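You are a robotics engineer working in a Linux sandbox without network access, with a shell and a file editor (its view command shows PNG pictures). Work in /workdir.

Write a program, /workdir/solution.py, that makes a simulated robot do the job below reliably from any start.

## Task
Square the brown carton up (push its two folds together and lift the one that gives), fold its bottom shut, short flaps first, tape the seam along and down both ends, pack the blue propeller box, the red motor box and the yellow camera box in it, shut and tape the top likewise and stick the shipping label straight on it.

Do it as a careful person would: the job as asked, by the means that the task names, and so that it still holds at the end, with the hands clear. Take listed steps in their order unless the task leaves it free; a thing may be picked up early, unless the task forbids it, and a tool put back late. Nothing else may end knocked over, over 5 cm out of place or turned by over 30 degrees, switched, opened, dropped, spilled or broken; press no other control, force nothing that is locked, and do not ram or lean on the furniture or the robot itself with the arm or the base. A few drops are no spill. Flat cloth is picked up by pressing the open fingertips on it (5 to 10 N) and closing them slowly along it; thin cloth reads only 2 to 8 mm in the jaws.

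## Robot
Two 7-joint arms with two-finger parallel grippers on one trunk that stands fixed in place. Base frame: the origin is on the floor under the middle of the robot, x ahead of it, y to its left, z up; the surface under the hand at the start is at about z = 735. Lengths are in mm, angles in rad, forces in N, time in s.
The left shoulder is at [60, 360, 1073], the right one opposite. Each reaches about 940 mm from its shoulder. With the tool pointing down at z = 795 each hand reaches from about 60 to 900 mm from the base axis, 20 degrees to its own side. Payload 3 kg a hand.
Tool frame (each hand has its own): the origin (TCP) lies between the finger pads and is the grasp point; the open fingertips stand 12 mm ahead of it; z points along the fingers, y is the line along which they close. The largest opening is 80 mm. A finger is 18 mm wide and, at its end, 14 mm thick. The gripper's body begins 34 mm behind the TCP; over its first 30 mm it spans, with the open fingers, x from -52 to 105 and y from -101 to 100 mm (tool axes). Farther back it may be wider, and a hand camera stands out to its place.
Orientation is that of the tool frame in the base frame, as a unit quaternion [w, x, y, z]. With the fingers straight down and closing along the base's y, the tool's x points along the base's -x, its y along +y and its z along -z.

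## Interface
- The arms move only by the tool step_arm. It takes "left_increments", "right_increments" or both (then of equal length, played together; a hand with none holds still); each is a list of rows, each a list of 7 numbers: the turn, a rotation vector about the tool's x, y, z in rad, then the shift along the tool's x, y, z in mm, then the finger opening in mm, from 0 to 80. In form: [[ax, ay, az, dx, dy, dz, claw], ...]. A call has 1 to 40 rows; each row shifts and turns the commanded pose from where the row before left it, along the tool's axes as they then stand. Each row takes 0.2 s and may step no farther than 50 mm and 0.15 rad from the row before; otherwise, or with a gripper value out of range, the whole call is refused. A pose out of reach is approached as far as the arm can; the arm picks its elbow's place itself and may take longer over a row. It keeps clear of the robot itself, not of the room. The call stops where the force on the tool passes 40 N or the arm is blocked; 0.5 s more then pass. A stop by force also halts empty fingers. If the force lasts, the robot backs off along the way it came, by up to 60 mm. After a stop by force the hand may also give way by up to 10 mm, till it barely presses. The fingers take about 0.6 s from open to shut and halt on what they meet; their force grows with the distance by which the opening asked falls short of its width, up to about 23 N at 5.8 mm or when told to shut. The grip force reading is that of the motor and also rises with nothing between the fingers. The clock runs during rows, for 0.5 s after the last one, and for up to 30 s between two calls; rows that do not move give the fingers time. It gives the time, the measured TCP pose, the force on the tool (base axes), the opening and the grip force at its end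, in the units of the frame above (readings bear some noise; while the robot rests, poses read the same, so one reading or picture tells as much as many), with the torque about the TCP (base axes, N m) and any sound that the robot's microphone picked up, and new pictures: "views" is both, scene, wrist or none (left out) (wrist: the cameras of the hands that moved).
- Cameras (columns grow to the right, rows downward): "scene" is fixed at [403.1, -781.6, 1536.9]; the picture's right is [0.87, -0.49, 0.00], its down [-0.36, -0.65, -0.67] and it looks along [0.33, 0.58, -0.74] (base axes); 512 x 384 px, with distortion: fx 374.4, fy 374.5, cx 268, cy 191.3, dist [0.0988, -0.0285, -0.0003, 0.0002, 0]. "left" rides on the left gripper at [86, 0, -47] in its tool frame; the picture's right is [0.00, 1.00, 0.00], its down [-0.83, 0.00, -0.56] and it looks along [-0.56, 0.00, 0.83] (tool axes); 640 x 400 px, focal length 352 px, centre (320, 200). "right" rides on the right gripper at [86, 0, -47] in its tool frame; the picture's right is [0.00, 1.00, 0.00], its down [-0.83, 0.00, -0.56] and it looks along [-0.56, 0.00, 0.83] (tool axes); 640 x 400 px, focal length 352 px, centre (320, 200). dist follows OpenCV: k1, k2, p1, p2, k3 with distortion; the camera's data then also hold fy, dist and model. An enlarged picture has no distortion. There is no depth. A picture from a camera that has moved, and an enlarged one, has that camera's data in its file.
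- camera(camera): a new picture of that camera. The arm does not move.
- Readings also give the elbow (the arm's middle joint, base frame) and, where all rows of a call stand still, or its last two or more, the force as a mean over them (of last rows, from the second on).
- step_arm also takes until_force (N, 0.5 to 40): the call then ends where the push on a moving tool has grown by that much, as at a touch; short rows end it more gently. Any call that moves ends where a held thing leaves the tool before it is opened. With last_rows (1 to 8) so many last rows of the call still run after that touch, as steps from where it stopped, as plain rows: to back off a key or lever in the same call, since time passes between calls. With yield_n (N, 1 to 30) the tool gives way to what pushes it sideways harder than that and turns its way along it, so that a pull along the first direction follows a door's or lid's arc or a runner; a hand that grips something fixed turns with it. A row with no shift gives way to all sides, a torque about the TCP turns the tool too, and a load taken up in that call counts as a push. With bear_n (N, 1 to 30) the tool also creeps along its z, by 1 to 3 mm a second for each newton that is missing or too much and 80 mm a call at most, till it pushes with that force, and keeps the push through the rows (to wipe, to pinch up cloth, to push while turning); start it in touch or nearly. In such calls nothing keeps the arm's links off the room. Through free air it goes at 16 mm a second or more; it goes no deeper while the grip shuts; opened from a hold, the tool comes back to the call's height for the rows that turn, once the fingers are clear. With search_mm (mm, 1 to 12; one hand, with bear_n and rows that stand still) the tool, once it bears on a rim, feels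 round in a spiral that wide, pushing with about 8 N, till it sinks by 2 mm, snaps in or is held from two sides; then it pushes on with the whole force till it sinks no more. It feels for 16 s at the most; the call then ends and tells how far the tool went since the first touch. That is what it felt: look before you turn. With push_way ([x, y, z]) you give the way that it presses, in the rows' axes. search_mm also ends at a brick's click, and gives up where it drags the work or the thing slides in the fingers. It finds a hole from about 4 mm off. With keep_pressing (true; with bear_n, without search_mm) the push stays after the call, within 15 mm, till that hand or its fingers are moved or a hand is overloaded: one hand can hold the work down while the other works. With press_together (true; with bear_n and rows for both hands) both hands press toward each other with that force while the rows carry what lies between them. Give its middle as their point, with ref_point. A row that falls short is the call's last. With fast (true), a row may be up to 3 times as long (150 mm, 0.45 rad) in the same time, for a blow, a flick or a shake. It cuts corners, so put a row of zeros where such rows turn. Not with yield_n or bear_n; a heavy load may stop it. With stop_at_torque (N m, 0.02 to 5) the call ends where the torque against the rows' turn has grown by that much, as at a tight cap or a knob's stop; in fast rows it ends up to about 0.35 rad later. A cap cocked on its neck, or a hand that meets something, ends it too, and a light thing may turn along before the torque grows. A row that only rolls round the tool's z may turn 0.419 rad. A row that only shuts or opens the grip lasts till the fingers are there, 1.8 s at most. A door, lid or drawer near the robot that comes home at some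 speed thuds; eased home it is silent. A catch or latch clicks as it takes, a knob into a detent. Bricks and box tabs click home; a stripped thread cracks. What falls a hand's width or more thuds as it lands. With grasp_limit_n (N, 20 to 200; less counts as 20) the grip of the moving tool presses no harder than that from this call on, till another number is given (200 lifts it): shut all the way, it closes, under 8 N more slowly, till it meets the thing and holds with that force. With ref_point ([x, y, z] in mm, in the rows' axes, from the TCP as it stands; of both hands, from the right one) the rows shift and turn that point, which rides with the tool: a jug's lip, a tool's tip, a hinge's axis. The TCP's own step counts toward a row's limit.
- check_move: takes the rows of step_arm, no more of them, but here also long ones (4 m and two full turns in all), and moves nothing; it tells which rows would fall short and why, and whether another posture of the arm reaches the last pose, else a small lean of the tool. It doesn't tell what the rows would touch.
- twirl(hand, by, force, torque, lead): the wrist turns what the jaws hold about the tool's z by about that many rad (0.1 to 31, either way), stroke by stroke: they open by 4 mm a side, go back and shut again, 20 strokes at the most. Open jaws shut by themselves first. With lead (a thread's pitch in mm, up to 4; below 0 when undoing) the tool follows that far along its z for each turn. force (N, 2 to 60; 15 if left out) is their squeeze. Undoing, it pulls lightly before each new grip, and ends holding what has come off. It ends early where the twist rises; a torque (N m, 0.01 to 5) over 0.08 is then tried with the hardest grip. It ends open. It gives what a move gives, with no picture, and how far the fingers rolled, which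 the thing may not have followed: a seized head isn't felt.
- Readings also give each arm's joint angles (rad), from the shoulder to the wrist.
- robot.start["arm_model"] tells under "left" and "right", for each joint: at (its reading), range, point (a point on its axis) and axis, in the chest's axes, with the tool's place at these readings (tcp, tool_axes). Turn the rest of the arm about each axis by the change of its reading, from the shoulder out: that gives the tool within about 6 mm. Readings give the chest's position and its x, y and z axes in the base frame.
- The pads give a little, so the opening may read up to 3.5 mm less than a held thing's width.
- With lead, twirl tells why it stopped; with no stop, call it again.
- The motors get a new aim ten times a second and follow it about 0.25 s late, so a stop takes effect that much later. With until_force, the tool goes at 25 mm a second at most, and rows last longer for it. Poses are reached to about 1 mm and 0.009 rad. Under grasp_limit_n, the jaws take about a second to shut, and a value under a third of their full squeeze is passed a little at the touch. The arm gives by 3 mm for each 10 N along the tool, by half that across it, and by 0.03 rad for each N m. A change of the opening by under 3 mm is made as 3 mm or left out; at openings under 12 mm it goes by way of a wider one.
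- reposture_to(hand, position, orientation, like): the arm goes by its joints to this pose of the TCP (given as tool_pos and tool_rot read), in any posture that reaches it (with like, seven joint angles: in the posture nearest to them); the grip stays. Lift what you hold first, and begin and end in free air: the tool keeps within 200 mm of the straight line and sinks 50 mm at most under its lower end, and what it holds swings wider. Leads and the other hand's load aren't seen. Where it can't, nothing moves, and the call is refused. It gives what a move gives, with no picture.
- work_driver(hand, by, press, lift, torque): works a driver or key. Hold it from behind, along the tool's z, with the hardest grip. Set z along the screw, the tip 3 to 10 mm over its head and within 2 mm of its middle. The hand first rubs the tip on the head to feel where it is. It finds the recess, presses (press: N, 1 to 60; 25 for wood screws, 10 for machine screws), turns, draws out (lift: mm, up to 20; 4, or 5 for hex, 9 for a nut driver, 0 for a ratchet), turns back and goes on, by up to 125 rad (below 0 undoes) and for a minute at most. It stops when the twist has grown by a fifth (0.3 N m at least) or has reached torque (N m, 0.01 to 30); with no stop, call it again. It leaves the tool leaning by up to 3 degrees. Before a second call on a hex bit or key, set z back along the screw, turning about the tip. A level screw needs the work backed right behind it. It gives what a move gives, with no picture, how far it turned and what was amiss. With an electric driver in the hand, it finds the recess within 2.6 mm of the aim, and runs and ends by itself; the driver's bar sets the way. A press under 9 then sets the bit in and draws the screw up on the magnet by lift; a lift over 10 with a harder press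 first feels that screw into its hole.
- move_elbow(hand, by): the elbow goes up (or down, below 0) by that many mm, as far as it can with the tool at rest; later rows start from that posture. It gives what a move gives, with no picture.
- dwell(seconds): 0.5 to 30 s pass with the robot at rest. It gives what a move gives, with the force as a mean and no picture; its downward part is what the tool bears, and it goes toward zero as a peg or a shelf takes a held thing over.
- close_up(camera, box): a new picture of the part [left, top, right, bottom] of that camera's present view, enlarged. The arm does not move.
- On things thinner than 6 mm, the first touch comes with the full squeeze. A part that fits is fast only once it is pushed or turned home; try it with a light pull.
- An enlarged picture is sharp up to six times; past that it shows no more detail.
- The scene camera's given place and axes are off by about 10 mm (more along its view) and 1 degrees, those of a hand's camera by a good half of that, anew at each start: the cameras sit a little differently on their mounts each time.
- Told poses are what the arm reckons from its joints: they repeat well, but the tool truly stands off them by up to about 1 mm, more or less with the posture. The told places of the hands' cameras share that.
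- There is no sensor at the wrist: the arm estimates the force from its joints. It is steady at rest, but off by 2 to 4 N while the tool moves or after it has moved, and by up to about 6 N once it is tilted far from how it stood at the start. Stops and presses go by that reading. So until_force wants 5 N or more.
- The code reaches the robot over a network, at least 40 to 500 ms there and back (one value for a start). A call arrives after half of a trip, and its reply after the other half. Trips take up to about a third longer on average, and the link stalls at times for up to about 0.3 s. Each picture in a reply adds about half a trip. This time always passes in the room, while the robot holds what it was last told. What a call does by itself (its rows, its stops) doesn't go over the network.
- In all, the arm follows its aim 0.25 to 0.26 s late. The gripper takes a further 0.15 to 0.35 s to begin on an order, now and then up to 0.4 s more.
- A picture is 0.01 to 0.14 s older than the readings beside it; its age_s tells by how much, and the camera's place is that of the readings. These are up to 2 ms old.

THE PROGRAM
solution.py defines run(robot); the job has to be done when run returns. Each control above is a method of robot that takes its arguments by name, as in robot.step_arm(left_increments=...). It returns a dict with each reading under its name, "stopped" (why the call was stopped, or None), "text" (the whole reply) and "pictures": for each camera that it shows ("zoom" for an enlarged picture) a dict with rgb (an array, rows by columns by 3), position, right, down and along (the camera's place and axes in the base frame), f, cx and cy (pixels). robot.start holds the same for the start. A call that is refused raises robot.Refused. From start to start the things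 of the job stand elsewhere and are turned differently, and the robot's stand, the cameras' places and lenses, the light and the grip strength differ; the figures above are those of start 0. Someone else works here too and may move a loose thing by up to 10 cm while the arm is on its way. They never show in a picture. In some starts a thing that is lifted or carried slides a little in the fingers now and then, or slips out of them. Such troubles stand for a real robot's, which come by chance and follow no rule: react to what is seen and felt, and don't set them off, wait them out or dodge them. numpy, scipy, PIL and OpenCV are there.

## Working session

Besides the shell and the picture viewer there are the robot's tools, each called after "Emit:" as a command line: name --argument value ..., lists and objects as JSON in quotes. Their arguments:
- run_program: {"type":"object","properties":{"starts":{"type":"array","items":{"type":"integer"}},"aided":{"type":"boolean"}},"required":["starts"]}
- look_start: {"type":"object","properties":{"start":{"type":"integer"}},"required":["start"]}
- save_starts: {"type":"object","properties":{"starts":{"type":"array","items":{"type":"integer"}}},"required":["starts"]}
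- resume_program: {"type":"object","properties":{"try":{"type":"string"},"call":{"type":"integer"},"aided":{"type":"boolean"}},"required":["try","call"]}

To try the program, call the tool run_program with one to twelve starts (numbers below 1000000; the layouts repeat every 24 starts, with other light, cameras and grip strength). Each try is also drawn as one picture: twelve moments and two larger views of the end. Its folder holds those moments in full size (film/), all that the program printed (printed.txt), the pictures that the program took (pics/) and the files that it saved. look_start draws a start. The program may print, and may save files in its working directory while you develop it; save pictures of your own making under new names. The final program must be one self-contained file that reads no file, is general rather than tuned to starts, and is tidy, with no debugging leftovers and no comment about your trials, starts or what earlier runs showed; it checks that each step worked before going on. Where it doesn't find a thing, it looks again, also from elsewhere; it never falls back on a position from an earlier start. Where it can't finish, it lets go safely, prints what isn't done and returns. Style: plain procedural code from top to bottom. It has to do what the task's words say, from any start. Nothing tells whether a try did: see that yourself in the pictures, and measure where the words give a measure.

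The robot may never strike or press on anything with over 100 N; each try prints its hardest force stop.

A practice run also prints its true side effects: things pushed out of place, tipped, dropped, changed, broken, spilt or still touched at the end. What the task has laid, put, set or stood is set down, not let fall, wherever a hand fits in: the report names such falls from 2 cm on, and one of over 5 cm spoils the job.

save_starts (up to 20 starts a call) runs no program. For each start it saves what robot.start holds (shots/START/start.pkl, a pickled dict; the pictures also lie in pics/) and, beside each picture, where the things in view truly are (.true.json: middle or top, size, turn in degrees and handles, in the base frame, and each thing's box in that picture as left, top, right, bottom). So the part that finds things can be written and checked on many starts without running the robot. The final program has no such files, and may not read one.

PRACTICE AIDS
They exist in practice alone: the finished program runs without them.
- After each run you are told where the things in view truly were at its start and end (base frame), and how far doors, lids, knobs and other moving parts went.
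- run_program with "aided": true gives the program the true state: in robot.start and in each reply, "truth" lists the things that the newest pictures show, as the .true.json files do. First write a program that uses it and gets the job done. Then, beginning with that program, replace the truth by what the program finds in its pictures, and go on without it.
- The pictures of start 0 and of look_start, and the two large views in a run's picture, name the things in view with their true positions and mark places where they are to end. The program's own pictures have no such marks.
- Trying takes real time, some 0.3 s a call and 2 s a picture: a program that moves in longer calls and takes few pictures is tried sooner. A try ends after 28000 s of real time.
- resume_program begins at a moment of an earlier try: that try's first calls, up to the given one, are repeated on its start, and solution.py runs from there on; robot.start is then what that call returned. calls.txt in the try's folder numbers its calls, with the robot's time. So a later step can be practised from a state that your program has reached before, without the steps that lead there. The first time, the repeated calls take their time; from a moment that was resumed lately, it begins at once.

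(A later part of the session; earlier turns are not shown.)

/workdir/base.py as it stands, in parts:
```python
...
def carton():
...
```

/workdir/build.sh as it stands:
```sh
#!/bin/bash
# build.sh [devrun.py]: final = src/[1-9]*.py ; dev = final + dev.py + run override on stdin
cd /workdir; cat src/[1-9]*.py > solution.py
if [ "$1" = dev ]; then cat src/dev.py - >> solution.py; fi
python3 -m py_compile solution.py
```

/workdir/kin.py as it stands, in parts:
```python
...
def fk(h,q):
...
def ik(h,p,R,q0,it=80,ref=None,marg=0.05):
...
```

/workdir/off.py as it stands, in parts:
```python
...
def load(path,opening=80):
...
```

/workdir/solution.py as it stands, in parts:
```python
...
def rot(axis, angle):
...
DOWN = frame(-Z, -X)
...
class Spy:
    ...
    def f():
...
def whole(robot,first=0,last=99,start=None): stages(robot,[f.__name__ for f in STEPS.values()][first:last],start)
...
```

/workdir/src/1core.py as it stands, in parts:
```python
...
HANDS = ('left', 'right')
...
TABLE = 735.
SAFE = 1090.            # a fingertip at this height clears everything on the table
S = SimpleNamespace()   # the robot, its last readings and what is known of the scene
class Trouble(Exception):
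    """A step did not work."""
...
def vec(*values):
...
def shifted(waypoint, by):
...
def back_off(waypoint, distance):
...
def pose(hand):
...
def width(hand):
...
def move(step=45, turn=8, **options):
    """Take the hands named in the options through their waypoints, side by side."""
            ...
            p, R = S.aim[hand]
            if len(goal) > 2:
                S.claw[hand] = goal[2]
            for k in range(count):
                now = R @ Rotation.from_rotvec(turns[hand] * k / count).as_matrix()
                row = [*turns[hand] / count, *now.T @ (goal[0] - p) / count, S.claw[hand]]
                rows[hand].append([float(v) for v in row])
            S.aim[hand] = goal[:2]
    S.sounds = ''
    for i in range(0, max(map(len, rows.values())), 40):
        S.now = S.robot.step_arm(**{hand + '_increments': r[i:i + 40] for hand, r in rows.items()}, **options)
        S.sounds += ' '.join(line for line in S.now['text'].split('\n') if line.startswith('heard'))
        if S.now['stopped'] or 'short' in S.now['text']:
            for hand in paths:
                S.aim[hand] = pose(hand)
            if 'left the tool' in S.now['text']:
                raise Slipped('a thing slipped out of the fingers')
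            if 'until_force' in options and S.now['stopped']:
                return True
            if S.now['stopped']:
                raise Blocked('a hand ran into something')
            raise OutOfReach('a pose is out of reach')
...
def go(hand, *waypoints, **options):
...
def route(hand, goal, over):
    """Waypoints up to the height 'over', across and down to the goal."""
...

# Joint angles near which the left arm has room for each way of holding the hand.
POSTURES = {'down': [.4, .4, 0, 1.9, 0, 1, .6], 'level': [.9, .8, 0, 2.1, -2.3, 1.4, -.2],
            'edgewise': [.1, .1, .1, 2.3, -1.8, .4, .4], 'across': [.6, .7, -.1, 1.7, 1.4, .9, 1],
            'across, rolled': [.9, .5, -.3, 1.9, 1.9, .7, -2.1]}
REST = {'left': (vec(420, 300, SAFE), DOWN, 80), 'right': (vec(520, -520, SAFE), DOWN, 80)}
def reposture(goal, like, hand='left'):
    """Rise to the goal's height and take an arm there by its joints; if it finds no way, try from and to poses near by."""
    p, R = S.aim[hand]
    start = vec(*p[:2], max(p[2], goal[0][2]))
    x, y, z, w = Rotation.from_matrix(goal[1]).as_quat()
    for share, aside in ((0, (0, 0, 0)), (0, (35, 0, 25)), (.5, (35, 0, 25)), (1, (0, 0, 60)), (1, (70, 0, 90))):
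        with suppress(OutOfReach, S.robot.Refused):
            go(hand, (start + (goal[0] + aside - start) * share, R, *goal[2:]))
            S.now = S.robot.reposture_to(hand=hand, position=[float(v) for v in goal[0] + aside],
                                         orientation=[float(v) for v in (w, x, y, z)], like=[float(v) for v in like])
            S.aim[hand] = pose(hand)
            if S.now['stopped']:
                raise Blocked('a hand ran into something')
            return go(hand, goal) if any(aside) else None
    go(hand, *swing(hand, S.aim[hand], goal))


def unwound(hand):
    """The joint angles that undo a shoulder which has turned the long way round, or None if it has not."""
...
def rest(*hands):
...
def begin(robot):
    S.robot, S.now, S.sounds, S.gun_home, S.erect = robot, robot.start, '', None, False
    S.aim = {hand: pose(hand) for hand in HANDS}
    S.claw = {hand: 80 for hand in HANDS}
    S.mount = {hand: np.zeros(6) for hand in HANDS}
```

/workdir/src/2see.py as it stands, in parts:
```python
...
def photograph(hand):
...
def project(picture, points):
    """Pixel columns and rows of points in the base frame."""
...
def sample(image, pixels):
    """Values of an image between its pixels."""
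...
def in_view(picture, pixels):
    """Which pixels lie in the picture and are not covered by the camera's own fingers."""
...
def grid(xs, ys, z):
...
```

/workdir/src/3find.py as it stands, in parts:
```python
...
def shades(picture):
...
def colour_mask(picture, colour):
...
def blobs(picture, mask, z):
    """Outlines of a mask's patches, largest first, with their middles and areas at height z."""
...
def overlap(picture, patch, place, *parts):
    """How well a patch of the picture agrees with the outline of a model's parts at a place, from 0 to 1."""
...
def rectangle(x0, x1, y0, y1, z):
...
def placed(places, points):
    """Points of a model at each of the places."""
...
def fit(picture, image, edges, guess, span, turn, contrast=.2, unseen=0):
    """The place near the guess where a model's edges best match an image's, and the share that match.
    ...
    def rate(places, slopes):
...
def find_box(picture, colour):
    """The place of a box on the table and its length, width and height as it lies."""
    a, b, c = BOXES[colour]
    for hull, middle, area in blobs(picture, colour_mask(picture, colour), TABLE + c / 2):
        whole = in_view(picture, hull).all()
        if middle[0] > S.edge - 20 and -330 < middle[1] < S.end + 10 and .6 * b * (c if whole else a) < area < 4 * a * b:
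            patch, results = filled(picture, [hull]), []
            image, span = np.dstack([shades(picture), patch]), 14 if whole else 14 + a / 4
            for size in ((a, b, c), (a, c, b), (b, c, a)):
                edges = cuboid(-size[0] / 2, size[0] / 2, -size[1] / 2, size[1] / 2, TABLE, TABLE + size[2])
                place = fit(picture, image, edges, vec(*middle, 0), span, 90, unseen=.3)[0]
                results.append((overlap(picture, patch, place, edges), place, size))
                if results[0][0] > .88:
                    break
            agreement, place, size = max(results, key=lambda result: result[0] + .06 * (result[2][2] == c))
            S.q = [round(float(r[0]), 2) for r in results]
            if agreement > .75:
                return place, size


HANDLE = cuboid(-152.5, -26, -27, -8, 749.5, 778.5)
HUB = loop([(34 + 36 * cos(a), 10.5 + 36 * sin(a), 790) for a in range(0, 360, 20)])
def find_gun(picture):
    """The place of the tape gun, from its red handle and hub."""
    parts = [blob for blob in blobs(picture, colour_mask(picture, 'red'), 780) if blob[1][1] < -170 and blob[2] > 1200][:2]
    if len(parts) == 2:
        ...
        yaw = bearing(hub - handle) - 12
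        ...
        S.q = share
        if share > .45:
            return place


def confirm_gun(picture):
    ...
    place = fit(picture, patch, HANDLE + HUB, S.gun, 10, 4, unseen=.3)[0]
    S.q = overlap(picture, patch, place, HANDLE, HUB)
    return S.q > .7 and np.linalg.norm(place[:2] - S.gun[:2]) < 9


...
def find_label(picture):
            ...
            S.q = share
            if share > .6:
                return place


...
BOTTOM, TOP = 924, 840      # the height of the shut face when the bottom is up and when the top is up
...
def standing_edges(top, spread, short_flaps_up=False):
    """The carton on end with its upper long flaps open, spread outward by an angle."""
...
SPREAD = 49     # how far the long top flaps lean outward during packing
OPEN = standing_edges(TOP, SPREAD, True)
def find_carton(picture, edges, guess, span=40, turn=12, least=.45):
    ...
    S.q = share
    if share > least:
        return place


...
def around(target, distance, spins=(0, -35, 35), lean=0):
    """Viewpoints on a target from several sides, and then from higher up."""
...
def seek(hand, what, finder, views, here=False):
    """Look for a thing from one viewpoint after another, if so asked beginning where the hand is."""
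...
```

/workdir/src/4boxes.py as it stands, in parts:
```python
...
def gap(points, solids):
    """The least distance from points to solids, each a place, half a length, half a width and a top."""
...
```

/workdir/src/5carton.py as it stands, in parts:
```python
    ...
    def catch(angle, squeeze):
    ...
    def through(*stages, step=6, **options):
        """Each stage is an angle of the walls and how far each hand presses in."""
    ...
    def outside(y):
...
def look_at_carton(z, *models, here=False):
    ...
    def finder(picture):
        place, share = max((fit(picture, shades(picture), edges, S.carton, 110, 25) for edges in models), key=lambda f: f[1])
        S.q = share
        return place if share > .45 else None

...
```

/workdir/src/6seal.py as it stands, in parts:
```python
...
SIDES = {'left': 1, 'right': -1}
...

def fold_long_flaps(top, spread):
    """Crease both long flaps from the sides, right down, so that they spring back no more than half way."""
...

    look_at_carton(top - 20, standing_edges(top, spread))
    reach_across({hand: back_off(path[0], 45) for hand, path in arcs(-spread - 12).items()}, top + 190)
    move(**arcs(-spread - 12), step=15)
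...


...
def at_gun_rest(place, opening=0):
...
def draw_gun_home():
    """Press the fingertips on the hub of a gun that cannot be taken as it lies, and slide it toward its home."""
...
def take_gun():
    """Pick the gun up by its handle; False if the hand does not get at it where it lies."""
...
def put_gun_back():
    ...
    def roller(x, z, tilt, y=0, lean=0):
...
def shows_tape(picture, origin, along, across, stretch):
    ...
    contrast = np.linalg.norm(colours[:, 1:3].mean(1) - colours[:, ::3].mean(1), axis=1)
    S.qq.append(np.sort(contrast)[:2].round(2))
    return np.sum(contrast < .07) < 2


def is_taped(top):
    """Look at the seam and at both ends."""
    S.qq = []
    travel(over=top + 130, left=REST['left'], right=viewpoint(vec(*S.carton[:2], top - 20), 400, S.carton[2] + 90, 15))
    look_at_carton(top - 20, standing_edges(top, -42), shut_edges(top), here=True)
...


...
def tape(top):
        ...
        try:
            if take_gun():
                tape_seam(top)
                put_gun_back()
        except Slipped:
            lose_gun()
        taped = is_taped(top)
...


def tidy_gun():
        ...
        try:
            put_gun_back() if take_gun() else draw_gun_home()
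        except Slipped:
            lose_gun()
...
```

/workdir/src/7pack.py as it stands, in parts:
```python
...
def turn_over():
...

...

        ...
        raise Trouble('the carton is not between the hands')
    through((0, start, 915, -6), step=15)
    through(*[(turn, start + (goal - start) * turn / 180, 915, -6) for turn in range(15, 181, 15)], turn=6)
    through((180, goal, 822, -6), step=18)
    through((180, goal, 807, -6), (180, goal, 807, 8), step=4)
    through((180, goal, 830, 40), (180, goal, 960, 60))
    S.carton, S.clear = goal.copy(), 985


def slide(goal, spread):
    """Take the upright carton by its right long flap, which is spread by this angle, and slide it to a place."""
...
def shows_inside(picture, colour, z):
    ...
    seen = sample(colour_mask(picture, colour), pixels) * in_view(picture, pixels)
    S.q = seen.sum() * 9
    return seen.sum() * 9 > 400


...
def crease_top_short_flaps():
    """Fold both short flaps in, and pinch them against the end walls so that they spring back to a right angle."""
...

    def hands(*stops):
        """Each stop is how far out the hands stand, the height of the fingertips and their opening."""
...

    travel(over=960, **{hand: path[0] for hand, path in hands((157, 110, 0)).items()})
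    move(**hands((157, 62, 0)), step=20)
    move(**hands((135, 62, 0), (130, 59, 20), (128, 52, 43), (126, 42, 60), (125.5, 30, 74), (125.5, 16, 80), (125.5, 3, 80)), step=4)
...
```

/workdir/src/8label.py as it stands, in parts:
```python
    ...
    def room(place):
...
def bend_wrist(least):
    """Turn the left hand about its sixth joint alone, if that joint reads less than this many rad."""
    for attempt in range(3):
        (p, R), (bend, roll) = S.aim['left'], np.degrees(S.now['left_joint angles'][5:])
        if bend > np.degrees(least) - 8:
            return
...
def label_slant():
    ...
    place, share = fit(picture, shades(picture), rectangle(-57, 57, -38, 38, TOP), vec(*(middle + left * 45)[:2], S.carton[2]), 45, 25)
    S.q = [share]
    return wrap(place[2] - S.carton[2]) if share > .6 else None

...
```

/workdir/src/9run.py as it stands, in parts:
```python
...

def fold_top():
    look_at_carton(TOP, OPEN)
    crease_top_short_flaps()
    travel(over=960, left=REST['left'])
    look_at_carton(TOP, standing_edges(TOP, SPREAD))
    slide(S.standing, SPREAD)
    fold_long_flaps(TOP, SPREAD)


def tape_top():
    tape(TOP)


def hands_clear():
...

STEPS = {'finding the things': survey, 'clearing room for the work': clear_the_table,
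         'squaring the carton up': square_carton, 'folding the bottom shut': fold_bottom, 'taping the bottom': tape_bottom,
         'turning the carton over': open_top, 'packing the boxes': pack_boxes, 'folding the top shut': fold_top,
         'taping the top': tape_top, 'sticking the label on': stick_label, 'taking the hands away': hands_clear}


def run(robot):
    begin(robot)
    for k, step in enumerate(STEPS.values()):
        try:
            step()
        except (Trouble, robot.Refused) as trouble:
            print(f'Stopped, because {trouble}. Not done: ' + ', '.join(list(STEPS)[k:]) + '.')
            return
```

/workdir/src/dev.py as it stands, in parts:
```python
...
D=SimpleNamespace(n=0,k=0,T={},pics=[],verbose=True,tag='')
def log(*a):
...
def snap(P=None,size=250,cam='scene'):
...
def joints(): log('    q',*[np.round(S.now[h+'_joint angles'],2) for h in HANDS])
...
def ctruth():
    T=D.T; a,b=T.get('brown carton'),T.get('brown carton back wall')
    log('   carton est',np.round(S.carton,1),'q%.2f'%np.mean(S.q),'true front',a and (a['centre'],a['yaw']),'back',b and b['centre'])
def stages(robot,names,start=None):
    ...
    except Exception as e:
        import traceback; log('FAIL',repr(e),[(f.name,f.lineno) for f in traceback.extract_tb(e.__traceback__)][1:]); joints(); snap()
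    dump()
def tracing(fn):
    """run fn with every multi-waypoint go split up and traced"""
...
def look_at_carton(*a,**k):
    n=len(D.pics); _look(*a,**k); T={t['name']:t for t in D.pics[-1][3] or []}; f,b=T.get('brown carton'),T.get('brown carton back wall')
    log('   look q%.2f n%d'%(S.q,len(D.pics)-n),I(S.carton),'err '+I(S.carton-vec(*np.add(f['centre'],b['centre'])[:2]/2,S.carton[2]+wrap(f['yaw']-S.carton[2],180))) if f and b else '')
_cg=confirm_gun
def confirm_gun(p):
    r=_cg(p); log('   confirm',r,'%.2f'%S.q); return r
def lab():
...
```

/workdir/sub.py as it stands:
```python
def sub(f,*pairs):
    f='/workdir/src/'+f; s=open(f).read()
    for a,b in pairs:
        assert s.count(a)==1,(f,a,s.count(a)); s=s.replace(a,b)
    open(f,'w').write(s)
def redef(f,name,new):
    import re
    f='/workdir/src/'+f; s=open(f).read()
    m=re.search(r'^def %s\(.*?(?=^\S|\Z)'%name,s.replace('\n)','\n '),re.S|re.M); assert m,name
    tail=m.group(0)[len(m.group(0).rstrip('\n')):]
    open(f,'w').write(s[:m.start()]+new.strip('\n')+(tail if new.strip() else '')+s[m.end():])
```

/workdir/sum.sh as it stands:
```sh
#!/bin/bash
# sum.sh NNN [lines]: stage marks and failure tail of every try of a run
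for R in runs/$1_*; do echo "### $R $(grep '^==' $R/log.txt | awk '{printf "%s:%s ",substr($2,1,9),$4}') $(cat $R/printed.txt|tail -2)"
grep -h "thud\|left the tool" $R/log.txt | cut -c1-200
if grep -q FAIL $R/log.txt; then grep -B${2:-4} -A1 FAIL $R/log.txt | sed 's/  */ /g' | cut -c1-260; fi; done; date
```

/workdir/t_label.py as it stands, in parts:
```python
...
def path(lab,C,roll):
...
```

```bash
cd /workdir; cp -r src /tmp/src_090; python3 - <<'E'
from sub import *
redef('1core.py','heard','')
sub('1core.py',("    S.sounds = ''\n",""),
("        S.sounds += ' '.join(line for line in S.now['text'].split('\\n') if line.startswith('heard'))\n",""),
("S.robot, S.now, S.sounds, S.gun_home, S.erect = robot, robot.start, '', None, False","S.robot, S.now, S.gun_home, S.erect = robot, robot.start, None, False"),
('''    """Rise to the goal's height and take an arm there by its joints; if it finds no way, try from and to poses near by."""''',
 '''    """Rise to the goal's height and take an arm there by its joints; if there is no way, try poses near by."""'''))
redef('1core.py','travel','''
def arrive(hand, goal, over):
    """Finish a hand's journey, if it has not come to its goal or has come there with its shoulder wound up."""
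    like = unwound(hand)
    if like:
        go(hand, *route(hand, REST[hand][:2], over))
        reposture((vec(*goal[0][:2], max(goal[0][2], over) + 45), *goal[1:]), like, hand)
    p, R = pose(hand)
    turned = np.degrees(Rotation.from_matrix(R.T @ goal[1]).magnitude())
    if np.linalg.norm(p - goal[0]) > 1.6 or turned > 2:
        S.aim[hand] = p, R
        go(hand, *route(hand, goal, over) if np.linalg.norm((p - goal[0])[:2]) > 10 or turned > 6 else [goal])


def travel(over=SAFE, **goals):
    """Bring hands through free air to their goals: together, or in turn if they hinder each other."""
    routes = {hand: route(hand, goal, over) for hand, goal in goals.items()}
    longest = max(map(len, routes.values()))
    with suppress(OutOfReach):
        move(**{hand: r[:-1] + r[-2:-1] * (longest - len(r)) + r[-1:] for hand, r in routes.items()})
    try:
        for hand in goals:
            arrive(hand, goals[hand], over)
    except OutOfReach:
        if len(goals) == 1:
            raise
        for hand in reversed(goals):
            arrive(hand, goals[hand], over)
''')
sub('3find.py',("            S.q = [round(float(r[0]), 2) for r in results]\n",""),
("        S.q = share\n        if share > .45:","        if share > .45:"),
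("    S.q = overlap(picture, patch, place, HANDLE, HUB)\n    return S.q > .7 and","    return overlap(picture, patch, place, HANDLE, HUB) > .7 and"),
("            S.q = share\n            if share > .6:","            if share > .6:"),
("    S.q = share\n    if share > least:","    if share > least:"))
sub('5carton.py',("        S.q = share\n",""))
sub('6seal.py',("    S.qq.append(np.sort(contrast)[:2].round(2))\n",""),("    S.qq = []\n",""),
("            put_gun_back() if take_gun() else draw_gun_home()\n","            if take_gun():\n                put_gun_back()\n            else:\n                draw_gun_home()\n"),
('''def fold_long_flaps(top, spread):''','''def short_flaps_are_down(top, spread):
    """Look into the carton: folded short flaps are much lighter than the gap between them."""
    look_at_carton(top - 20, standing_edges(top, spread))
    picture = photograph('right')
    points = placed(S.carton[None], grid(vec(-54, 54, -26, 26), np.arange(40, 70, 3.), top - 4).reshape(-1, 3))[0]
    light = sample(shades(picture).mean(2), project(picture, points)).reshape(4, -1).mean(1)
    return min(light[:2] - light[2:]) > .27


def fold_long_flaps(top, spread):'''),
("    look_at_carton(top - 20, standing_edges(top, spread))\n    reach_across","    if not short_flaps_are_down(top, spread):\n        raise Trouble('the short flaps did not stay down')\n    reach_across"))
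sub('7pack.py',("    S.q = seen.sum() * 9\n",""))
sub('8label.py',("    S.q = [share]\n",""))
redef('9run.py','fold_top','''
def fold_top():
    rest('left')
    look_at_carton(TOP, OPEN)
    for attempt in range(2):
        crease_top_short_flaps()
        travel(over=960, left=REST['left'])
        if short_flaps_are_down(TOP, SPREAD):
            slide(S.standing, SPREAD)
            return fold_long_flaps(TOP, SPREAD)
    raise Trouble('the short flaps did not stay down')
''')
redef('9run.py','run','''
def let_go_safely():
    """Lower what the hands hold until it rests, open them and draw them away."""
    S.aim = {hand: pose(hand) for hand in HANDS}
    loaded = [hand for hand in HANDS if S.claw[hand] == 0 and width(hand) > 1]
    if S.carrying:
        loaded = HANDS
    with suppress(Trouble, S.robot.Refused):
        if loaded == ['right'] and width('right') > 15:     # the tape gun
            go('right', shifted(S.aim['right'], Z * 60))
            travel(over=S.top + 190, right=shifted(at_gun_rest(S.gun_home), Z * 45))
            put_gun_back()
        elif loaded:
            drop = min(S.aim[hand][0][2] for hand in loaded) - TABLE - 25
            move(**{hand: [shifted(S.aim[hand], -Z * drop)] for hand in loaded}, step=8, until_force=8)
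    with suppress(Trouble, S.robot.Refused):
        move(**{hand: [(*S.aim[hand], min(width(hand) + 20, 80))] * 3 for hand in HANDS})
        move(**{hand: [back_off(S.aim[hand], 70)] for hand in HANDS}, step=15)
    with suppress(Trouble, S.robot.Refused):
        hands_clear()


def run(robot):
    begin(robot)
    for k, step in enumerate(STEPS.values()):
        try:
            step()
        except (Trouble, robot.Refused) as trouble:
            let_go_safely()
            print(f'Stopped, because {trouble}. Not done: ' + ', '.join(list(STEPS)[k:]) + '.')
            return
    print('The carton is packed, taped and labelled.')
''')
sub('1core.py',("S.robot, S.now, S.gun_home, S.erect = robot, robot.start, None, False","S.robot, S.now = robot, robot.start\n    S.gun_home, S.erect, S.carrying = None, False, False"))
sub('7pack.py',("    through((0, start, 915, -6), step=15)\n","    S.carrying = True\n    through((0, start, 915, -6), step=15)\n"),
("    through((180, goal, 830, 40),","    S.carrying = False\n    through((180, goal, 830, 40),"))
sub('dev.py',("'q%.2f'%np.mean(S.q),","" ),("log('   look q%.2f n%d'%(S.q,len(D.pics)-n)","log('   look q%.2f n%d'%(D.share,len(D.pics)-n)"),
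("r=_cg(p); log('   confirm',r,'%.2f'%S.q); return r","r=_cg(p); log('   confirm',r); return r\n_fit=fit\ndef fit(*a,**k):\n    r=_fit(*a,**k); D.share=r[1]; return r"),
("joints(); snap()\n","joints(); snap()\n        if isinstance(e,Trouble): log('letting go'); let_go_safely()\n"))
E
grep -n "S\.q\b\|S\.qq\|sounds" src/*.py; awk 'length>120{print FILENAME":"FNR": "$0}' src/[1-9]*.py
```

```text
src/2see.py:53:     """For each open fingertip, the row of its top edge and the column of its inner side; they are dark in every view."""
src/2see.py:85:         seen = cv2.erode((in_view(picture, pixels) & bare).astype(np.uint8), np.ones((2 * half + 1,) * 2), borderValue=0)
src/2see.py:86:         inside = cv2.erode(in_view(picture, pixels).astype(np.uint8), np.ones((2 * (half + search) + 1,) * 2), borderValue=0)
src/3find.py:112:             scores = np.concatenate([rate(part, slopes)[0] for part in np.array_split(best[:, 0], len(best) // 2000 + 1)])
src/3find.py:146:         if middle[0] > S.edge - 20 and -330 < middle[1] < S.end + 10 and .6 * b * (c if whole else a) < area < 4 * a * b:
src/3find.py:166:     parts = [blob for blob in blobs(picture, colour_mask(picture, 'red'), 780) if blob[1][1] < -170 and blob[2] > 1200][:2]
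src/4boxes.py:49:     points = [(x, s * y, z) for x in (-10, 10) for s in (-1, 1) for y, z in ((half, 12), (half + 14, 12), (half + 26, -8))]
src/4boxes.py:61:         least = np.minimum(least, (np.linalg.norm(np.maximum(outside, 0), axis=-1) + np.minimum(outside.max(-1), 0)).min(-1))
src/4boxes.py:222:                     options.append((min(scores) + min(gap(path, solids), 15) - np.linalg.norm(way) / 10, (p, R, 0), way))
src/5carton.py:56:         return move(left=[stop(*stage) for stage in stages], right=[catch(*stage) for stage in stages], step=step, **options)
src/5carton.py:113:         roof, rack = seek('left', 'the squared carton', finder, around(middle - ahead * 90, 330, (-20, -35), 15), attempt > 0)
src/5carton.py:183:         place, share = max((fit(picture, shades(picture), edges, S.carton, 110, 25) for edges in models), key=lambda f: f[1])
src/5carton.py:186:     S.carton = seek('right', 'the carton', finder, around(vec(*S.carton[:2], z), 400, S.carton[2] + vec(90, 60, 0), 15), here)
src/6seal.py:136:     go('right', *swing('right', S.aim['right'], shifted(place, Z * 45)), *[shifted(place, Z * z) for z in (20, 13, 7, 3, 1)])
src/6seal.py:160:     go('right', roller(end - 10, 8, 8), roller(end - 10, 19, 8), roller(end - 24, 19, 8), roller(end - 24, 7, 8), step=4)
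src/6seal.py:168:     go('right', roller(40, 6, 12), roller(-13, 6, 25), roller(-63, 6, 40), roller(20 - end, 5, 50), roller(10 - end, 5, 55), step=8)
src/7pack.py:127:         return {hand: [(middle - ahead * side * out + Z * z, rot(Z, S.carton[2] - 90 * side) @ rot(Y, 8) @ DOWN, opening)
src/7pack.py:132:     move(**hands((135, 62, 0), (130, 59, 20), (128, 52, 43), (126, 42, 60), (125.5, 30, 74), (125.5, 16, 80), (125.5, 3, 80)), step=4)
src/8label.py:29:         places = np.stack(np.meshgrid(np.arange(S.edge + 95, 700, 10), np.arange(-330, -60, 10), np.arange(-8, 25, 8)), -1)
src/8label.py:30:         goal = max(places.reshape(-1, 3), key=lambda place: min(room(place), 30) - np.linalg.norm(place - S.carton) / 20)
src/8label.py:89:     place, share = fit(picture, shades(picture), rectangle(-57, 57, -38, 38, TOP), vec(*(middle + left * 45)[:2], S.carton[2]), 45, 25)
src/9run.py:53:          'squaring the carton up': square_carton, 'folding the bottom shut': fold_bottom, 'taping the bottom': tape_bottom,
```

```bash
cd /workdir; python3 - <<'E'
from sub import *
sub('2see.py',('''"""For each open fingertip, the row of its top edge and the column of its inner side; they are dark in every view."""''',
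'''"""The row of each open fingertip's top edge and the column of its inner side; it is dark in every view."""'''),
("""        seen = cv2.erode((in_view(picture, pixels) & bare).astype(np.uint8), np.ones((2 * half + 1,) * 2), borderValue=0)
        inside = cv2.erode(in_view(picture, pixels).astype(np.uint8), np.ones((2 * (half + search) + 1,) * 2), borderValue=0)
""","""        shown = in_view(picture, pixels).astype(np.uint8)
        seen = cv2.erode(shown * bare, np.ones((2 * half + 1,) * 2), borderValue=0)
        inside = cv2.erode(shown, np.ones((2 * (half + search) + 1,) * 2), borderValue=0)
"""))
sub('3find.py',("""            scores = np.concatenate([rate(part, slopes)[0] for part in np.array_split(best[:, 0], len(best) // 2000 + 1)])
""","""            batches = np.array_split(best[:, 0], len(best) // 2000 + 1)
            scores = np.concatenate([rate(batch, slopes)[0] for batch in batches])
"""),
("""        if middle[0] > S.edge - 20 and -330 < middle[1] < S.end + 10 and .6 * b * (c if whole else a) < area < 4 * a * b:
""","""        on_table = middle[0] > S.edge - 20 and -330 < middle[1] < S.end + 10
        if on_table and .6 * b * (c if whole else a) < area < 4 * a * b:
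"""),
("""    parts = [blob for blob in blobs(picture, colour_mask(picture, 'red'), 780) if blob[1][1] < -170 and blob[2] > 1200][:2]
""","""    red = blobs(picture, colour_mask(picture, 'red'), 780)
    parts = [(hull, middle) for hull, middle, area in red if middle[1] < -170 and area > 1200][:2]
"""))
sub('4boxes.py',("""    points = [(x, s * y, z) for x in (-10, 10) for s in (-1, 1) for y, z in ((half, 12), (half + 14, 12), (half + 26, -8))]
""","""    finger = (half, 12), (half + 14, 12), (half + 26, -8)
    points = [(x, s * y, z) for x in (-10, 10) for s in (-1, 1) for y, z in finger]
"""),
("""        least = np.minimum(least, (np.linalg.norm(np.maximum(outside, 0), axis=-1) + np.minimum(outside.max(-1), 0)).min(-1))
""","""        distances = np.linalg.norm(np.maximum(outside, 0), axis=-1) + np.minimum(outside.max(-1), 0)
        least = np.minimum(least, distances.min(-1))
"""),
("""                    options.append((min(scores) + min(gap(path, solids), 15) - np.linalg.norm(way) / 10, (p, R, 0), way))
""","""                    score = min(scores) + min(gap(path, solids), 15) - np.linalg.norm(way) / 10
                    options.append((score, (p, R, 0), way))
"""))
sub('5carton.py',("""right=[catch(*stage) for stage in stages], step=step, **options)""","""right=[catch(*stage) for stage in stages],
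                    step=step, **options)"""),
("""    for attempt in range(3):
        roof, rack = seek('left', 'the squared carton', finder, around(middle - ahead * 90, 330, (-20, -35), 15), attempt > 0)
""","""    views = around(middle - ahead * 90, 330, (-20, -35), 15)
    for attempt in range(3):
        roof, rack = seek('left', 'the squared carton', finder, views, here=attempt > 0)
"""),
("""        place, share = max((fit(picture, shades(picture), edges, S.carton, 110, 25) for edges in models), key=lambda f: f[1])
""","""        fits = [fit(picture, shades(picture), edges, S.carton, 110, 25) for edges in models]
        place, share = max(fits, key=lambda found: found[1])
"""),
("""    S.carton = seek('right', 'the carton', finder, around(vec(*S.carton[:2], z), 400, S.carton[2] + vec(90, 60, 0), 15), here)""",
"""    views = around(vec(*S.carton[:2], z), 400, S.carton[2] + vec(90, 60, 0), 15)
    S.carton = seek('right', 'the carton', finder, views, here)"""))
sub('6seal.py',("""shifted(place, Z * 45)), *[shifted(place, Z * z) for z in (20, 13, 7, 3, 1)])""","""shifted(place, Z * 45)),
       *[shifted(place, Z * z) for z in (20, 13, 7, 3, 1)])"""),
("""roller(end - 10, 19, 8), roller(end - 24, 19, 8), roller(end - 24, 7, 8), step=4)""","""roller(end - 10, 19, 8),
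       roller(end - 24, 19, 8), roller(end - 24, 7, 8), step=4)"""),
("""roller(-63, 6, 40), roller(20 - end, 5, 50), roller(10 - end, 5, 55), step=8)""","""roller(-63, 6, 40),
       roller(20 - end, 5, 50), roller(10 - end, 5, 55), step=8)"""))
sub('7pack.py',("""        return {hand: [(middle - ahead * side * out + Z * z, rot(Z, S.carton[2] - 90 * side) @ rot(Y, 8) @ DOWN, opening)
                       for out, z, opening in stops] for hand, side in SIDES.items()}
""","""        R = {hand: rot(Z, S.carton[2] - 90 * side) @ rot(Y, 8) @ DOWN for hand, side in SIDES.items()}
        return {hand: [(middle - ahead * side * out + Z * z, R[hand], opening) for out, z, opening in stops]
                for hand, side in SIDES.items()}
"""),
("""(126, 42, 60), (125.5, 30, 74), (125.5, 16, 80), (125.5, 3, 80)), step=4)""","""(126, 42, 60),
                 (125.5, 30, 74), (125.5, 16, 80), (125.5, 3, 80)), step=4)"""))
sub('8label.py',("""        places = np.stack(np.meshgrid(np.arange(S.edge + 95, 700, 10), np.arange(-330, -60, 10), np.arange(-8, 25, 8)), -1)
        goal = max(places.reshape(-1, 3), key=lambda place: min(room(place), 30) - np.linalg.norm(place - S.carton) / 20)
""","""        ranges = np.arange(S.edge + 95, 700, 10), np.arange(-330, -60, 10), np.arange(-8, 25, 8)
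        places = np.stack(np.meshgrid(*ranges), -1).reshape(-1, 3)
        goal = max(places, key=lambda place: min(room(place), 30) - np.linalg.norm(place - S.carton) / 20)
"""),
("""    place, share = fit(picture, shades(picture), rectangle(-57, 57, -38, 38, TOP), vec(*(middle + left * 45)[:2], S.carton[2]), 45, 25)
""","""    guess = vec(*(middle + left * 45)[:2], S.carton[2])
    place, share = fit(picture, shades(picture), rectangle(-57, 57, -38, 38, TOP), guess, 45, 25)
"""))
sub('9run.py',("""STEPS = {'finding the things': survey, 'clearing room for the work': clear_the_table,
         'squaring the carton up': square_carton, 'folding the bottom shut': fold_bottom, 'taping the bottom': tape_bottom,
         'turning the carton over': open_top, 'packing the boxes': pack_boxes, 'folding the top shut': fold_top,
         'taping the top': tape_top, 'sticking the label on': stick_label, 'taking the hands away': hands_clear}
""","""STEPS = {
    'finding the things': survey,
    'clearing room for the work': clear_the_table,
    'squaring the carton up': square_carton,
    'folding the bottom shut': fold_bottom,
    'taping the bottom': tape_bottom,
    'turning the carton over': open_top,
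    'packing the boxes': pack_boxes,
    'folding the top shut': fold_top,
    'taping the top': tape_top,
    'sticking the label on': stick_label,
    'taking the hands away': hands_clear,
}
"""))
E
awk 'length>120{print FILENAME":"FNR": "$0}' src/[1-9]*.py; ./build.sh; python3 -m pyflakes solution.py 2>&1 | head; python3 - <<'E'
import re,ast
s=open('/workdir/solution.py').read(); t=ast.parse(s)
for n in t.body:
    names=[n.name] if isinstance(n,(ast.FunctionDef,ast.ClassDef)) else [x.id for g in getattr(n,'targets',[]) for x in ast.walk(g) if isinstance(x,ast.Name)]
    for k in names:
        if len(re.findall(r'\b%s\b'%k,s))<2: print('unused',k)
E
./build.sh dev <<'E'
def run(robot): whole(robot)
E
```

```text
python3.13: No module named pyflakes
```

Emit:
run_program --starts '[25,35,37,24]' --aided true

```text
start 25: the program ran to its end; ended at 929 s after 368 calls; force stops 0; side effects: none; picture: runs/096_start25/film.png
truly, at the start (base frame, mm): brown carton middle [757.0, -221.0, 737.0], turned -87.0 degrees; blue propeller box middle [660.0, 210.0, 750.0], turned -57.0 degrees; brown carton inside top [712.0, -223.0, 823.0], turned -87.0 degrees; red motor box middle [752.0, 32.0, 752.0], turned -54.0 degrees; yellow camera box middle [621.0, -5.0, 752.0], turned -22.0 degrees; shipping label middle [793.0, 194.0, 810.0], turned -119.0 degrees; brown carton front bottom flap middle [663.0, -225.0, 737.0], turned to 0.0 degrees (shut 90.0, open 0.0); brown carton back bottom flap middle [671.0, -395.0, 747.0], turned to 0.0 degrees (shut 90.0, open 0.0); brown carton left bottom flap middle [665.0, -190.0, 744.0], turned to 0.0 degrees (shut 90.0, open 0.0); brown carton right bottom flap middle [676.0, -430.0, 740.0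], turned to -0.0 degrees (shut 90.0, open 0.0); brown carton back wall middle [764.0, -391.0, 747.0], turned to 178.0 degrees (shut 90.0, open 0.0); brown carton left wall middle [755.0, -186.0, 744.0], turned to 2.0 degrees (shut 90.0, open 0.0); label feeder middle [815.0, 181.0, 772.0], turned -119.0 degrees; brown carton front top flap middle [850.0, -217.0, 737.0], turned to 0.0 degrees (shut 90.0, open 0.0); brown carton back top flap middle [858.0, -387.0, 747.0], turned to 0.0 degrees (shut 90.0, open 0.0); brown carton left top flap middle [845.0, -182.0, 744.0], turned to 0.0 degrees (shut 90.0, open 0.0)
truly, at the end (base frame, mm): brown carton middle [685.0, -214.0, 787.0], turned -172.0 degrees; shipping label middle [667.0, -84.0, 840.0], turned -82.0 degrees; red tape gun middle [779.0, -615.0, 764.0], turned -9.0 degrees
truly, parts that move: brown carton front bottom flap turns from 90 (shut) to 0 (open) degrees: 0 at the start, 0 to 90.3 on the way, 90 at the end; brown carton back bottom flap turns from 90 (shut) to 0 (open) degrees: 0 at the start, -2.9 to 90.3 on the way, 90 at the end; brown carton left bottom flap turns from 90 (shut) to 0 (open) degrees: 0 at the start, 0 to 167.6 on the way, 89.7 at the end; brown carton right bottom flap turns from 90 (shut) to 0 (open) degrees: -0 at the start, -0 to 172 on the way, 89.7 at the end; brown carton back wall turns from 90 (shut) to 0 (open) degrees: 178 at the start, 88.2 to 178 on the way, 92.3 at the end; brown carton left wall turns from 90 (shut) to 0 (open) degrees: 2 at the start, 2 to 91.8 on the way, 87.7 at the end; brown carton front top flap turns from 90 (shut) to 0 (open) degrees: 0 at the start, -96.2 to 90.4 on the way, 90.3 at the end; brown carton back top flap turns from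 90 (shut) to 0 (open) degrees: 0 at the start, -96 to 90.3 on the way, 90.2 at the end

start 35: the program ran to its end; ended at 666 s after 267 calls; force stops 0; side effects: none; picture: runs/096_start35/film.png
truly, at the start (base frame, mm): brown carton middle [768.0, -254.0, 737.0], turned -116.0 degrees; blue propeller box middle [788.0, 166.0, 750.0], turned 133.0 degrees; brown carton inside top [728.0, -234.0, 823.0], turned -116.0 degrees; red motor box middle [738.0, -37.0, 752.0], turned -7.0 degrees; yellow camera box middle [629.0, 122.0, 752.0], turned 58.0 degrees; shipping label middle [875.0, -15.0, 810.0], turned -113.0 degrees; brown carton back bottom flap middle [609.0, -365.0, 747.0], turned to 0.0 degrees (shut 90.0, open 0.0); brown carton right bottom flap middle [597.0, -398.0, 740.0], turned to -0.0 degrees (shut 90.0, open 0.0); brown carton front bottom flap middle [684.0, -212.0, 737.0], turned to 0.0 degrees (shut 90.0, open 0.0); brown carton back wall middle [693.0, -406.0, 747.0], turned to 178.0 degrees (shut 90.0, open 0.0); brown carton left bottom flap middle [703.0, -182.0, 744.0], turned to 0.0 degrees (shut 90.0, open 0.0); brown carton left wall middle [784.0, -222.0, 744.0], turned to 2.0 degrees (shut 90.0, open 0.0); brown carton back top flap middle [778.0, -448.0, 747.0], turned to 0.0 degrees (shut 90.0, open 0.0); brown carton front top flap middle [853.0, -295.0, 737.0], turned to 0.0 degrees (shut 90.0, open 0.0); brown carton left top flap middle [865.0, -262.0, 744.0], turned to 0.0 degrees (shut 90.0, open 0.0)
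truly, at the end (base frame, mm): brown carton middle [614.0, -199.0, 787.0], turned 156.0 degrees; blue propeller box middle [645.0, -117.0, 754.0], turned 66.0 degrees; red motor box middle [661.0, -80.0, 786.0], turned 66.0 degrees; yellow camera box middle [630.0, -148.0, 786.0], turned -114.0 degrees; shipping label middle [875.0, -15.0, 810.0], turned -113.0 degrees; brown carton front top flap middle [601.0, -228.0, 867.0], turned to -47.9 degrees (shut 90.0, open 0.0); brown carton right top flap middle [535.0, -69.0, 877.0], turned to -0.0 degrees (shut 90.0, open 0.0)
truly, parts that move: brown carton back bottom flap turns from 90 (shut) to 0 (open) degrees: 0 at the start, -2.7 to 90.3 on the way, 90.1 at the end; brown carton right bottom flap turns from 90 (shut) to 0 (open) degrees: -0 at the start, -0 to 170.7 on the way, 89.9 at the end; brown carton front bottom flap turns from 90 (shut) to 0 (open) degrees: 0 at the start, 0 to 90.3 on the way, 90.1 at the end; brown carton back wall turns from 90 (shut) to 0 (open) degrees: 178 at the start, 87.7 to 178 on the way, 92.3 at the end; brown carton left bottom flap turns from 90 (shut) to 0 (open) degrees: 0 at the start, 0 to 169.6 on the way, 89.9 at the end; brown carton left wall turns from 90 (shut) to 0 (open) degrees: 2 at the start, 2 to 92.4 on the way, 87.7 at the end; brown carton back top flap turns from 90 (shut) to 0 (open) degrees: 0 at the start, -95.9 to 1.3 on the way, -48 at the end; brown carton front top flap turns from 90 (shut) to 0 (open) degrees: 0 at the start, -95.4 to 1.6 on the way, -47.9 at the end

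start 37: the program ran to its end; ended at 885 s after 353 calls; force stops 0; side effects: none; picture: runs/096_start37/film.png
truly, at the start (base frame, mm): brown carton middle [655.0, -108.0, 737.0], turned -82.0 degrees; blue propeller box middle [729.0, 350.0, 750.0], turned 99.0 degrees; brown carton inside top [611.0, -114.0, 823.0], turned -82.0 degrees; red motor box middle [688.0, 127.0, 752.0], turned -167.0 degrees; yellow camera box middle [629.0, 311.0, 752.0], turned 160.0 degrees; shipping label middle [839.0, 268.0, 810.0], turned -115.0 degrees; brown carton back bottom flap middle [584.0, -289.0, 747.0], turned to 0.0 degrees (shut 90.0, open 0.0); brown carton back wall middle [677.0, -277.0, 747.0], turned to 178.0 degrees (shut 90.0, open 0.0); brown carton front bottom flap middle [562.0, -120.0, 737.0], turned to 0.0 degrees (shut 90.0, open 0.0); brown carton left bottom flap middle [561.0, -85.0, 744.0], turned to 0.0 degrees (shut 90.0, open 0.0); brown carton left wall middle [650.0, -73.0, 744.0], turned to 2.0 degrees (shut 90.0, open 0.0); brown carton back top flap middle [770.0, -264.0, 747.0], turned to 0.0 degrees (shut 90.0, open 0.0); brown carton front top flap middle [748.0, -96.0, 737.0], turned to 0.0 degrees (shut 90.0, open 0.0); brown carton left top flap middle [740.0, -62.0, 744.0], turned to 0.0 degrees (shut 90.0, open 0.0); label feeder middle [863.0, 257.0, 772.0], turned -115.0 degrees; red tape gun middle [846.0, -422.0, 764.0], turned 3.0 degrees
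truly, at the end (base frame, mm): brown carton middle [693.0, -166.0, 787.0], turned 179.0 degrees; shipping label middle [692.0, -36.0, 840.0], turned -91.0 degrees
truly, parts that move: brown carton back bottom flap turns from 90 (shut) to 0 (open) degrees: 0 at the start, -2.7 to 90.3 on the way, 90 at the end; brown carton back wall turns from 90 (shut) to 0 (open) degrees: 178 at the start, 88.3 to 178 on the way, 92.3 at the end; brown carton front bottom flap turns from 90 (shut) to 0 (open) degrees: 0 at the start, 0 to 90.3 on the way, 90 at the end; brown carton left bottom flap turns from 90 (shut) to 0 (open) degrees: 0 at the start, 0 to 172 on the way, 89.7 at the end; brown carton left wall turns from 90 (shut) to 0 (open) degrees: 2 at the start, 2 to 91.7 on the way, 87.7 at the end; brown carton back top flap turns from 90 (shut) to 0 (open) degrees: 0 at the start, -96.1 to 90.4 on the way, 90.2 at the end; brown carton front top flap turns from 90 (shut) to 0 (open) degrees: 0 at the start, -96.6 to 90.3 on the way, 90.2 at the end; brown carton left top flap turns from 90 (shut) to 0 (open) degrees: 0 at the start, 0 to 160.5 on the way, 90.8 at the end

start 24: the program ran to its end; ended at 922 s after 386 calls; force stops 0; side effects: none; picture: runs/096_start24/film.png
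truly, at the start (base frame, mm): brown carton middle [684.0, -241.0, 737.0], turned -96.0 degrees; blue propeller box middle [612.0, -20.0, 750.0], turned -173.0 degrees; brown carton inside top [639.0, -237.0, 823.0], turned -96.0 degrees; red motor box middle [739.0, -19.0, 752.0], turned -115.0 degrees; yellow camera box middle [750.0, 112.0, 752.0], turned -165.0 degrees; shipping label middle [878.0, 0.0, 810.0], turned -126.0 degrees; brown carton back bottom flap middle [573.0, -401.0, 747.0], turned to 0.0 degrees (shut 90.0, open 0.0); brown carton right bottom flap middle [574.0, -436.0, 740.0], turned to -0.0 degrees (shut 90.0, open 0.0); brown carton back wall middle [667.0, -410.0, 747.0], turned to 178.0 degrees (shut 90.0, open 0.0); brown carton front bottom flap middle [590.0, -232.0, 737.0], turned to 0.0 degrees (shut 90.0, open 0.0); brown carton left bottom flap middle [598.0, -197.0, 744.0], turned to 0.0 degrees (shut 90.0, open 0.0); brown carton right wall middle [663.0, -446.0, 740.0], turned to 2.0 degrees (shut 90.0, open 0.0); brown carton left wall middle [687.0, -206.0, 744.0], turned to 2.0 degrees (shut 90.0, open 0.0); brown carton back top flap middle [760.0, -420.0, 747.0], turned to 0.0 degrees (shut 90.0, open 0.0); brown carton right top flap middle [753.0, -454.0, 740.0], turned to -0.0 degrees (shut 90.0, open 0.0); label feeder middle [899.0, -15.0, 772.0], turned -126.0 degrees
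truly, at the end (base frame, mm): brown carton middle [668.0, -219.0, 787.0], turned -164.0 degrees; shipping label middle [624.0, -96.0, 840.0], turned -74.0 degrees; brown carton front top flap middle [656.0, -178.0, 838.0], turned to 90.3 degrees (shut 90.0, open 0.0); brown carton right top flap middle [564.0, -158.0, 832.0], turned to 93.2 degrees (shut 90.0, open 0.0)
truly, parts that move: brown carton back bottom flap turns from 90 (shut) to 0 (open) degrees: 0 at the start, -2.8 to 90.3 on the way, 90 at the end; brown carton right bottom flap turns from 90 (shut) to 0 (open) degrees: -0 at the start, -0 to 169.8 on the way, 89.7 at the end; brown carton back wall turns from 90 (shut) to 0 (open) degrees: 178 at the start, 87.7 to 178 on the way, 92.3 at the end; brown carton front bottom flap turns from 90 (shut) to 0 (open) degrees: 0 at the start, 0 to 90.3 on the way, 90 at the end; brown carton left bottom flap turns from 90 (shut) to 0 (open) degrees: 0 at the start, 0 to 171.6 on the way, 89.7 at the end; brown carton right wall turns from 90 (shut) to 0 (open) degrees: 2 at the start, 2 to 92.3 on the way, 87.7 at the end; brown carton left wall turns from 90 (shut) to 0 (open) degrees: 2 at the start, 2 to 92.3 on the way, 87.7 at the end; brown carton back top flap turns from 90 (shut) to 0 (open) degrees: 0 at the start, -95.6 to 90.4 on the way, 90.2 at the end
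```

```bash
cd /workdir; ./sum.sh 096 10
```

```text
### runs/096_start24 survey:10 clear_the:65 square_ca:91 fold_bott:125 tape_bott:175 open_top:208 pack_boxe:263 fold_top:301 tape_top:350 stick_lab:384 hands_cle:386  
#279 l(524,-72,813) e(-2,0,0) F(-2,2,1) g13 r(737,-170,812) e(0,-1,0) F(1,-1,-2) g13 stopped in row 1 (right hand): the held thing left the tool; the commanded pose is now the 
### runs/096_start25 survey:10 clear_the:50 square_ca:78 fold_bott:112 tape_bott:159 open_top:194 pack_boxe:250 fold_top:285 tape_top:331 stick_lab:366 hands_cle:368  
### runs/096_start35 survey:10 clear_the:51 square_ca:84 fold_bott:117 tape_bott:166 open_top:198 pack_boxe:254  
 T fbF=90
 carton est [ 644.5 -118.3 -24.5] true front ([614.0, -199.0, 787.0], 156.0) back [678.0, -37.0, 787.0]
== pack_boxes call 254 t=635
#255 l(421,300,1090) e(1,0,0) F(-2,-1,-1) g80 
#256 r(567,-285,1102) e(-1,0,0) F(-1,-1,-2) g80 
 look q0.83 n1 (644,-118,-24) err (-2,0,0)
#258 l(492,-10,975) e(-9,43,18) F(0,0,0) g0 r(787,-184,961) e(0,0,4) F(0,-1,0) g0 left hand out of reach, approached as far as the arm can: row 17 (row 17: the arm would meet the other arm; short by 21.0 mm and 0.105 rad)
#259 l(492,-10,975) e(-10,43,18) F(-1,0,1) g0 left hand out of reach, approached as far as the arm can: row 2 (row 2: the arm would meet the other arm; short by 23.0 mm and 0.122 rad)
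#260 r(787,-183,957) e(0,0,0) F(0,-1,0) g0 
#261 l(492,-11,975) e(-9,42,18) F(-1,0,-1) g0 left hand out of reach, approached as far as the arm can: row 2 (row 2: the arm would meet the other arm; short by 22.0 mm and 0.122 rad)
FAIL OutOfReach('a pose is out of reach') [('fold_top', 1672), ('crease_top_short_flaps', 1517), ('travel', 245), ('arrive', 229), ('go', 151), ('move', 146)]
 q [ 0.31 0.22 0.44 2.06 -0.26 0.94 -0.85] [ 0.74 1.02 -0.87 1.06 0.6 1.4 -1.13]
### runs/096_start37 survey:10 clear_the:37 square_ca:61 fold_bott:98 tape_bott:146 open_top:177 pack_boxe:233 fold_top:270 tape_top:317 stick_lab:350 hands_cle:353  
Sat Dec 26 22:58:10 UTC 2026
```

```bash
cd /workdir; cat > /tmp/k.py <<'E'
import sys; sys.path.insert(0,'/workdir')
from off import *
import kin
for h,q in (('left',[0.31,0.22,0.44,2.06,-0.26,0.94,-0.85]),('right',[ 0.74,1.02,-0.87,1.06,0.6,1.4,-1.13])):
    t,R,P,_=kin.fk(h,np.array(q)); print(h,t.round(),P[3:].round().tolist())
for z in (957,813):
  for q0 in ([0,.7,0,1.4,0,1,-1],[-.4,.8,.5,1.3,-.4,1,-1],[.3,.8,-.4,1.3,.3,1,-1]):
    q,e=kin.ik('right',vec(787,-183,z),rot(Z,66)@rot(Y,8)@DOWN,q0); print(z,q.round(2),round(e,4),kin.fk('right',q)[2][3:5].round().tolist())
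E
python3 /tmp/k.py; for r in 090_start1 090_start13 090_start15 096_start25 096_start37; do sed -n '/^== pack_boxes/,$p' runs/$r/log.txt | sed -n 2,7p | grep -m1 " l(.* r(" | cut -c1-100; done; python3 -c "
import pickle
for r in ('096_start35','090_start11'): print({k:v for k,v in pickle.load(open('/workdir/runs/%s/mark_survey.pkl'%r,'rb'))[0].items() if k in ('edge','standing','upright','label','gun')})"
```

```text
left [495. -10. 975.] [[184.0, 283.0, 1365.0], [430.0, 35.0, 1185.0], [430.0, 35.0, 1185.0], [490.0, -21.0, 1074.0]]
right [ 787. -182.  957.] [[322.0, -206.0, 1193.0], [711.0, -156.0, 1167.0], [711.0, -156.0, 1167.0], [793.0, -169.0, 1056.0]]
957 [ 0.25  0.83  0.02  1.09 -0.13  1.31 -0.85] 0.0006 [[340.0, -286.0, 1224.0], [715.0, -183.0, 1170.0]]
957 [-0.01  0.89  0.46  1.07 -0.47  1.37 -0.71] 0.0 [[352.0, -325.0, 1215.0], [719.0, -194.0, 1171.0]]
957 [ 0.48  0.86 -0.36  1.09  0.17  1.31 -0.97] 0.0004 [[331.0, -251.0, 1220.0], [712.0, -172.0, 1169.0]]
813 [ 0.26  1.02  0.01  1.13 -0.13  1.08 -0.82] 0.0007 [[362.0, -280.0, 1169.0], [715.0, -185.0, 1026.0]]
813 [ 0.01  1.07  0.41  1.11 -0.52  1.14 -0.67] 0.0001 [[373.0, -324.0, 1159.0], [721.0, -197.0, 1028.0]]
813 [ 0.47  1.05 -0.33  1.13  0.2   1.09 -0.97] 0.0005 [[351.0, -243.0, 1163.0], [712.0, -173.0, 1025.0]]
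#282 l(500,-56,956) e(0,-1,0) F(-1,-2,1) g0 r(785,-184,957) e(-1,-1,0) F(0,0,4) g0  
#234 l(499,-52,956) e(1,2,-1) F(1,-1,-1) g0 r(785,-182,957) e(0,-1,0) F(0,0,1) g0 j1!0.00  
#290 l(506,-58,957) e(1,0,0) F(-1,0,0) g0 r(792,-187,958) e(1,0,1) F(1,0,-1) g0 j1!0.01  
#255 l(505,-55,957) e(1,0,0) F(0,0,1) g0 r(792,-182,956) e(0,0,-1) F(0,2,0) g0  
#237 l(501,-56,957) e(0,-1,0) F(-1,1,-1) g0 r(787,-184,956) e(0,1,0) F(-1,2,0) g0 j1!0.01  
{'edge': np.float64(558.5), 'label': array([874.40847399, -16.16184426, -23.15935914]), 'gun': array([ 857.32947153, -604.79160361,   29.54483088]), 'standing': array([ 670., -140.,    8.]), 'upright': array([ 643.5, -120. ,  -24. ])}
{'edge': np.float64(560.1), 'label': array([874.71495056, -14.55171203, -22.98192331]), 'gun': array([ 857.29121888, -604.57221927,   30.09756251]), 'standing': array([ 670., -140.,    8.]), 'upright': array([ 645.1, -120. ,  -24. ])}
```

```bash
cd /workdir; python3 - <<'E'
from sub import *
sub('1core.py',("# Joint angles near which the left arm has room for each way of holding the hand.","# Joint angles near which the left arm has room for each way of holding the hand, and the right arm leaves room for it."),
("""'across, rolled': [.9, .5, -.3, 1.9, 1.9, .7, -2.1]}""","""'across, rolled': [.9, .5, -.3, 1.9, 1.9, .7, -2.1], 'right elbow out': [0, .8, .45, 1.1, -.45, 1.35, -.7]}"""))
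sub('7pack.py',("""    travel(over=960, **{hand: path[0] for hand, path in hands((157, 110, 0)).items()})
""","""    reposture(hands((140, 160, 0))['right'][0], POSTURES['right elbow out'], 'right')
    travel(over=960, **{hand: path[0] for hand, path in hands((157, 110, 0)).items()})
"""))
E
./build.sh dev <<'E'
def run(robot):
    D.q='right'; whole(robot,7,99,'/workdir/runs/096_start35/mark_pack_boxes.pkl')
E
```

```text
(no output)
```

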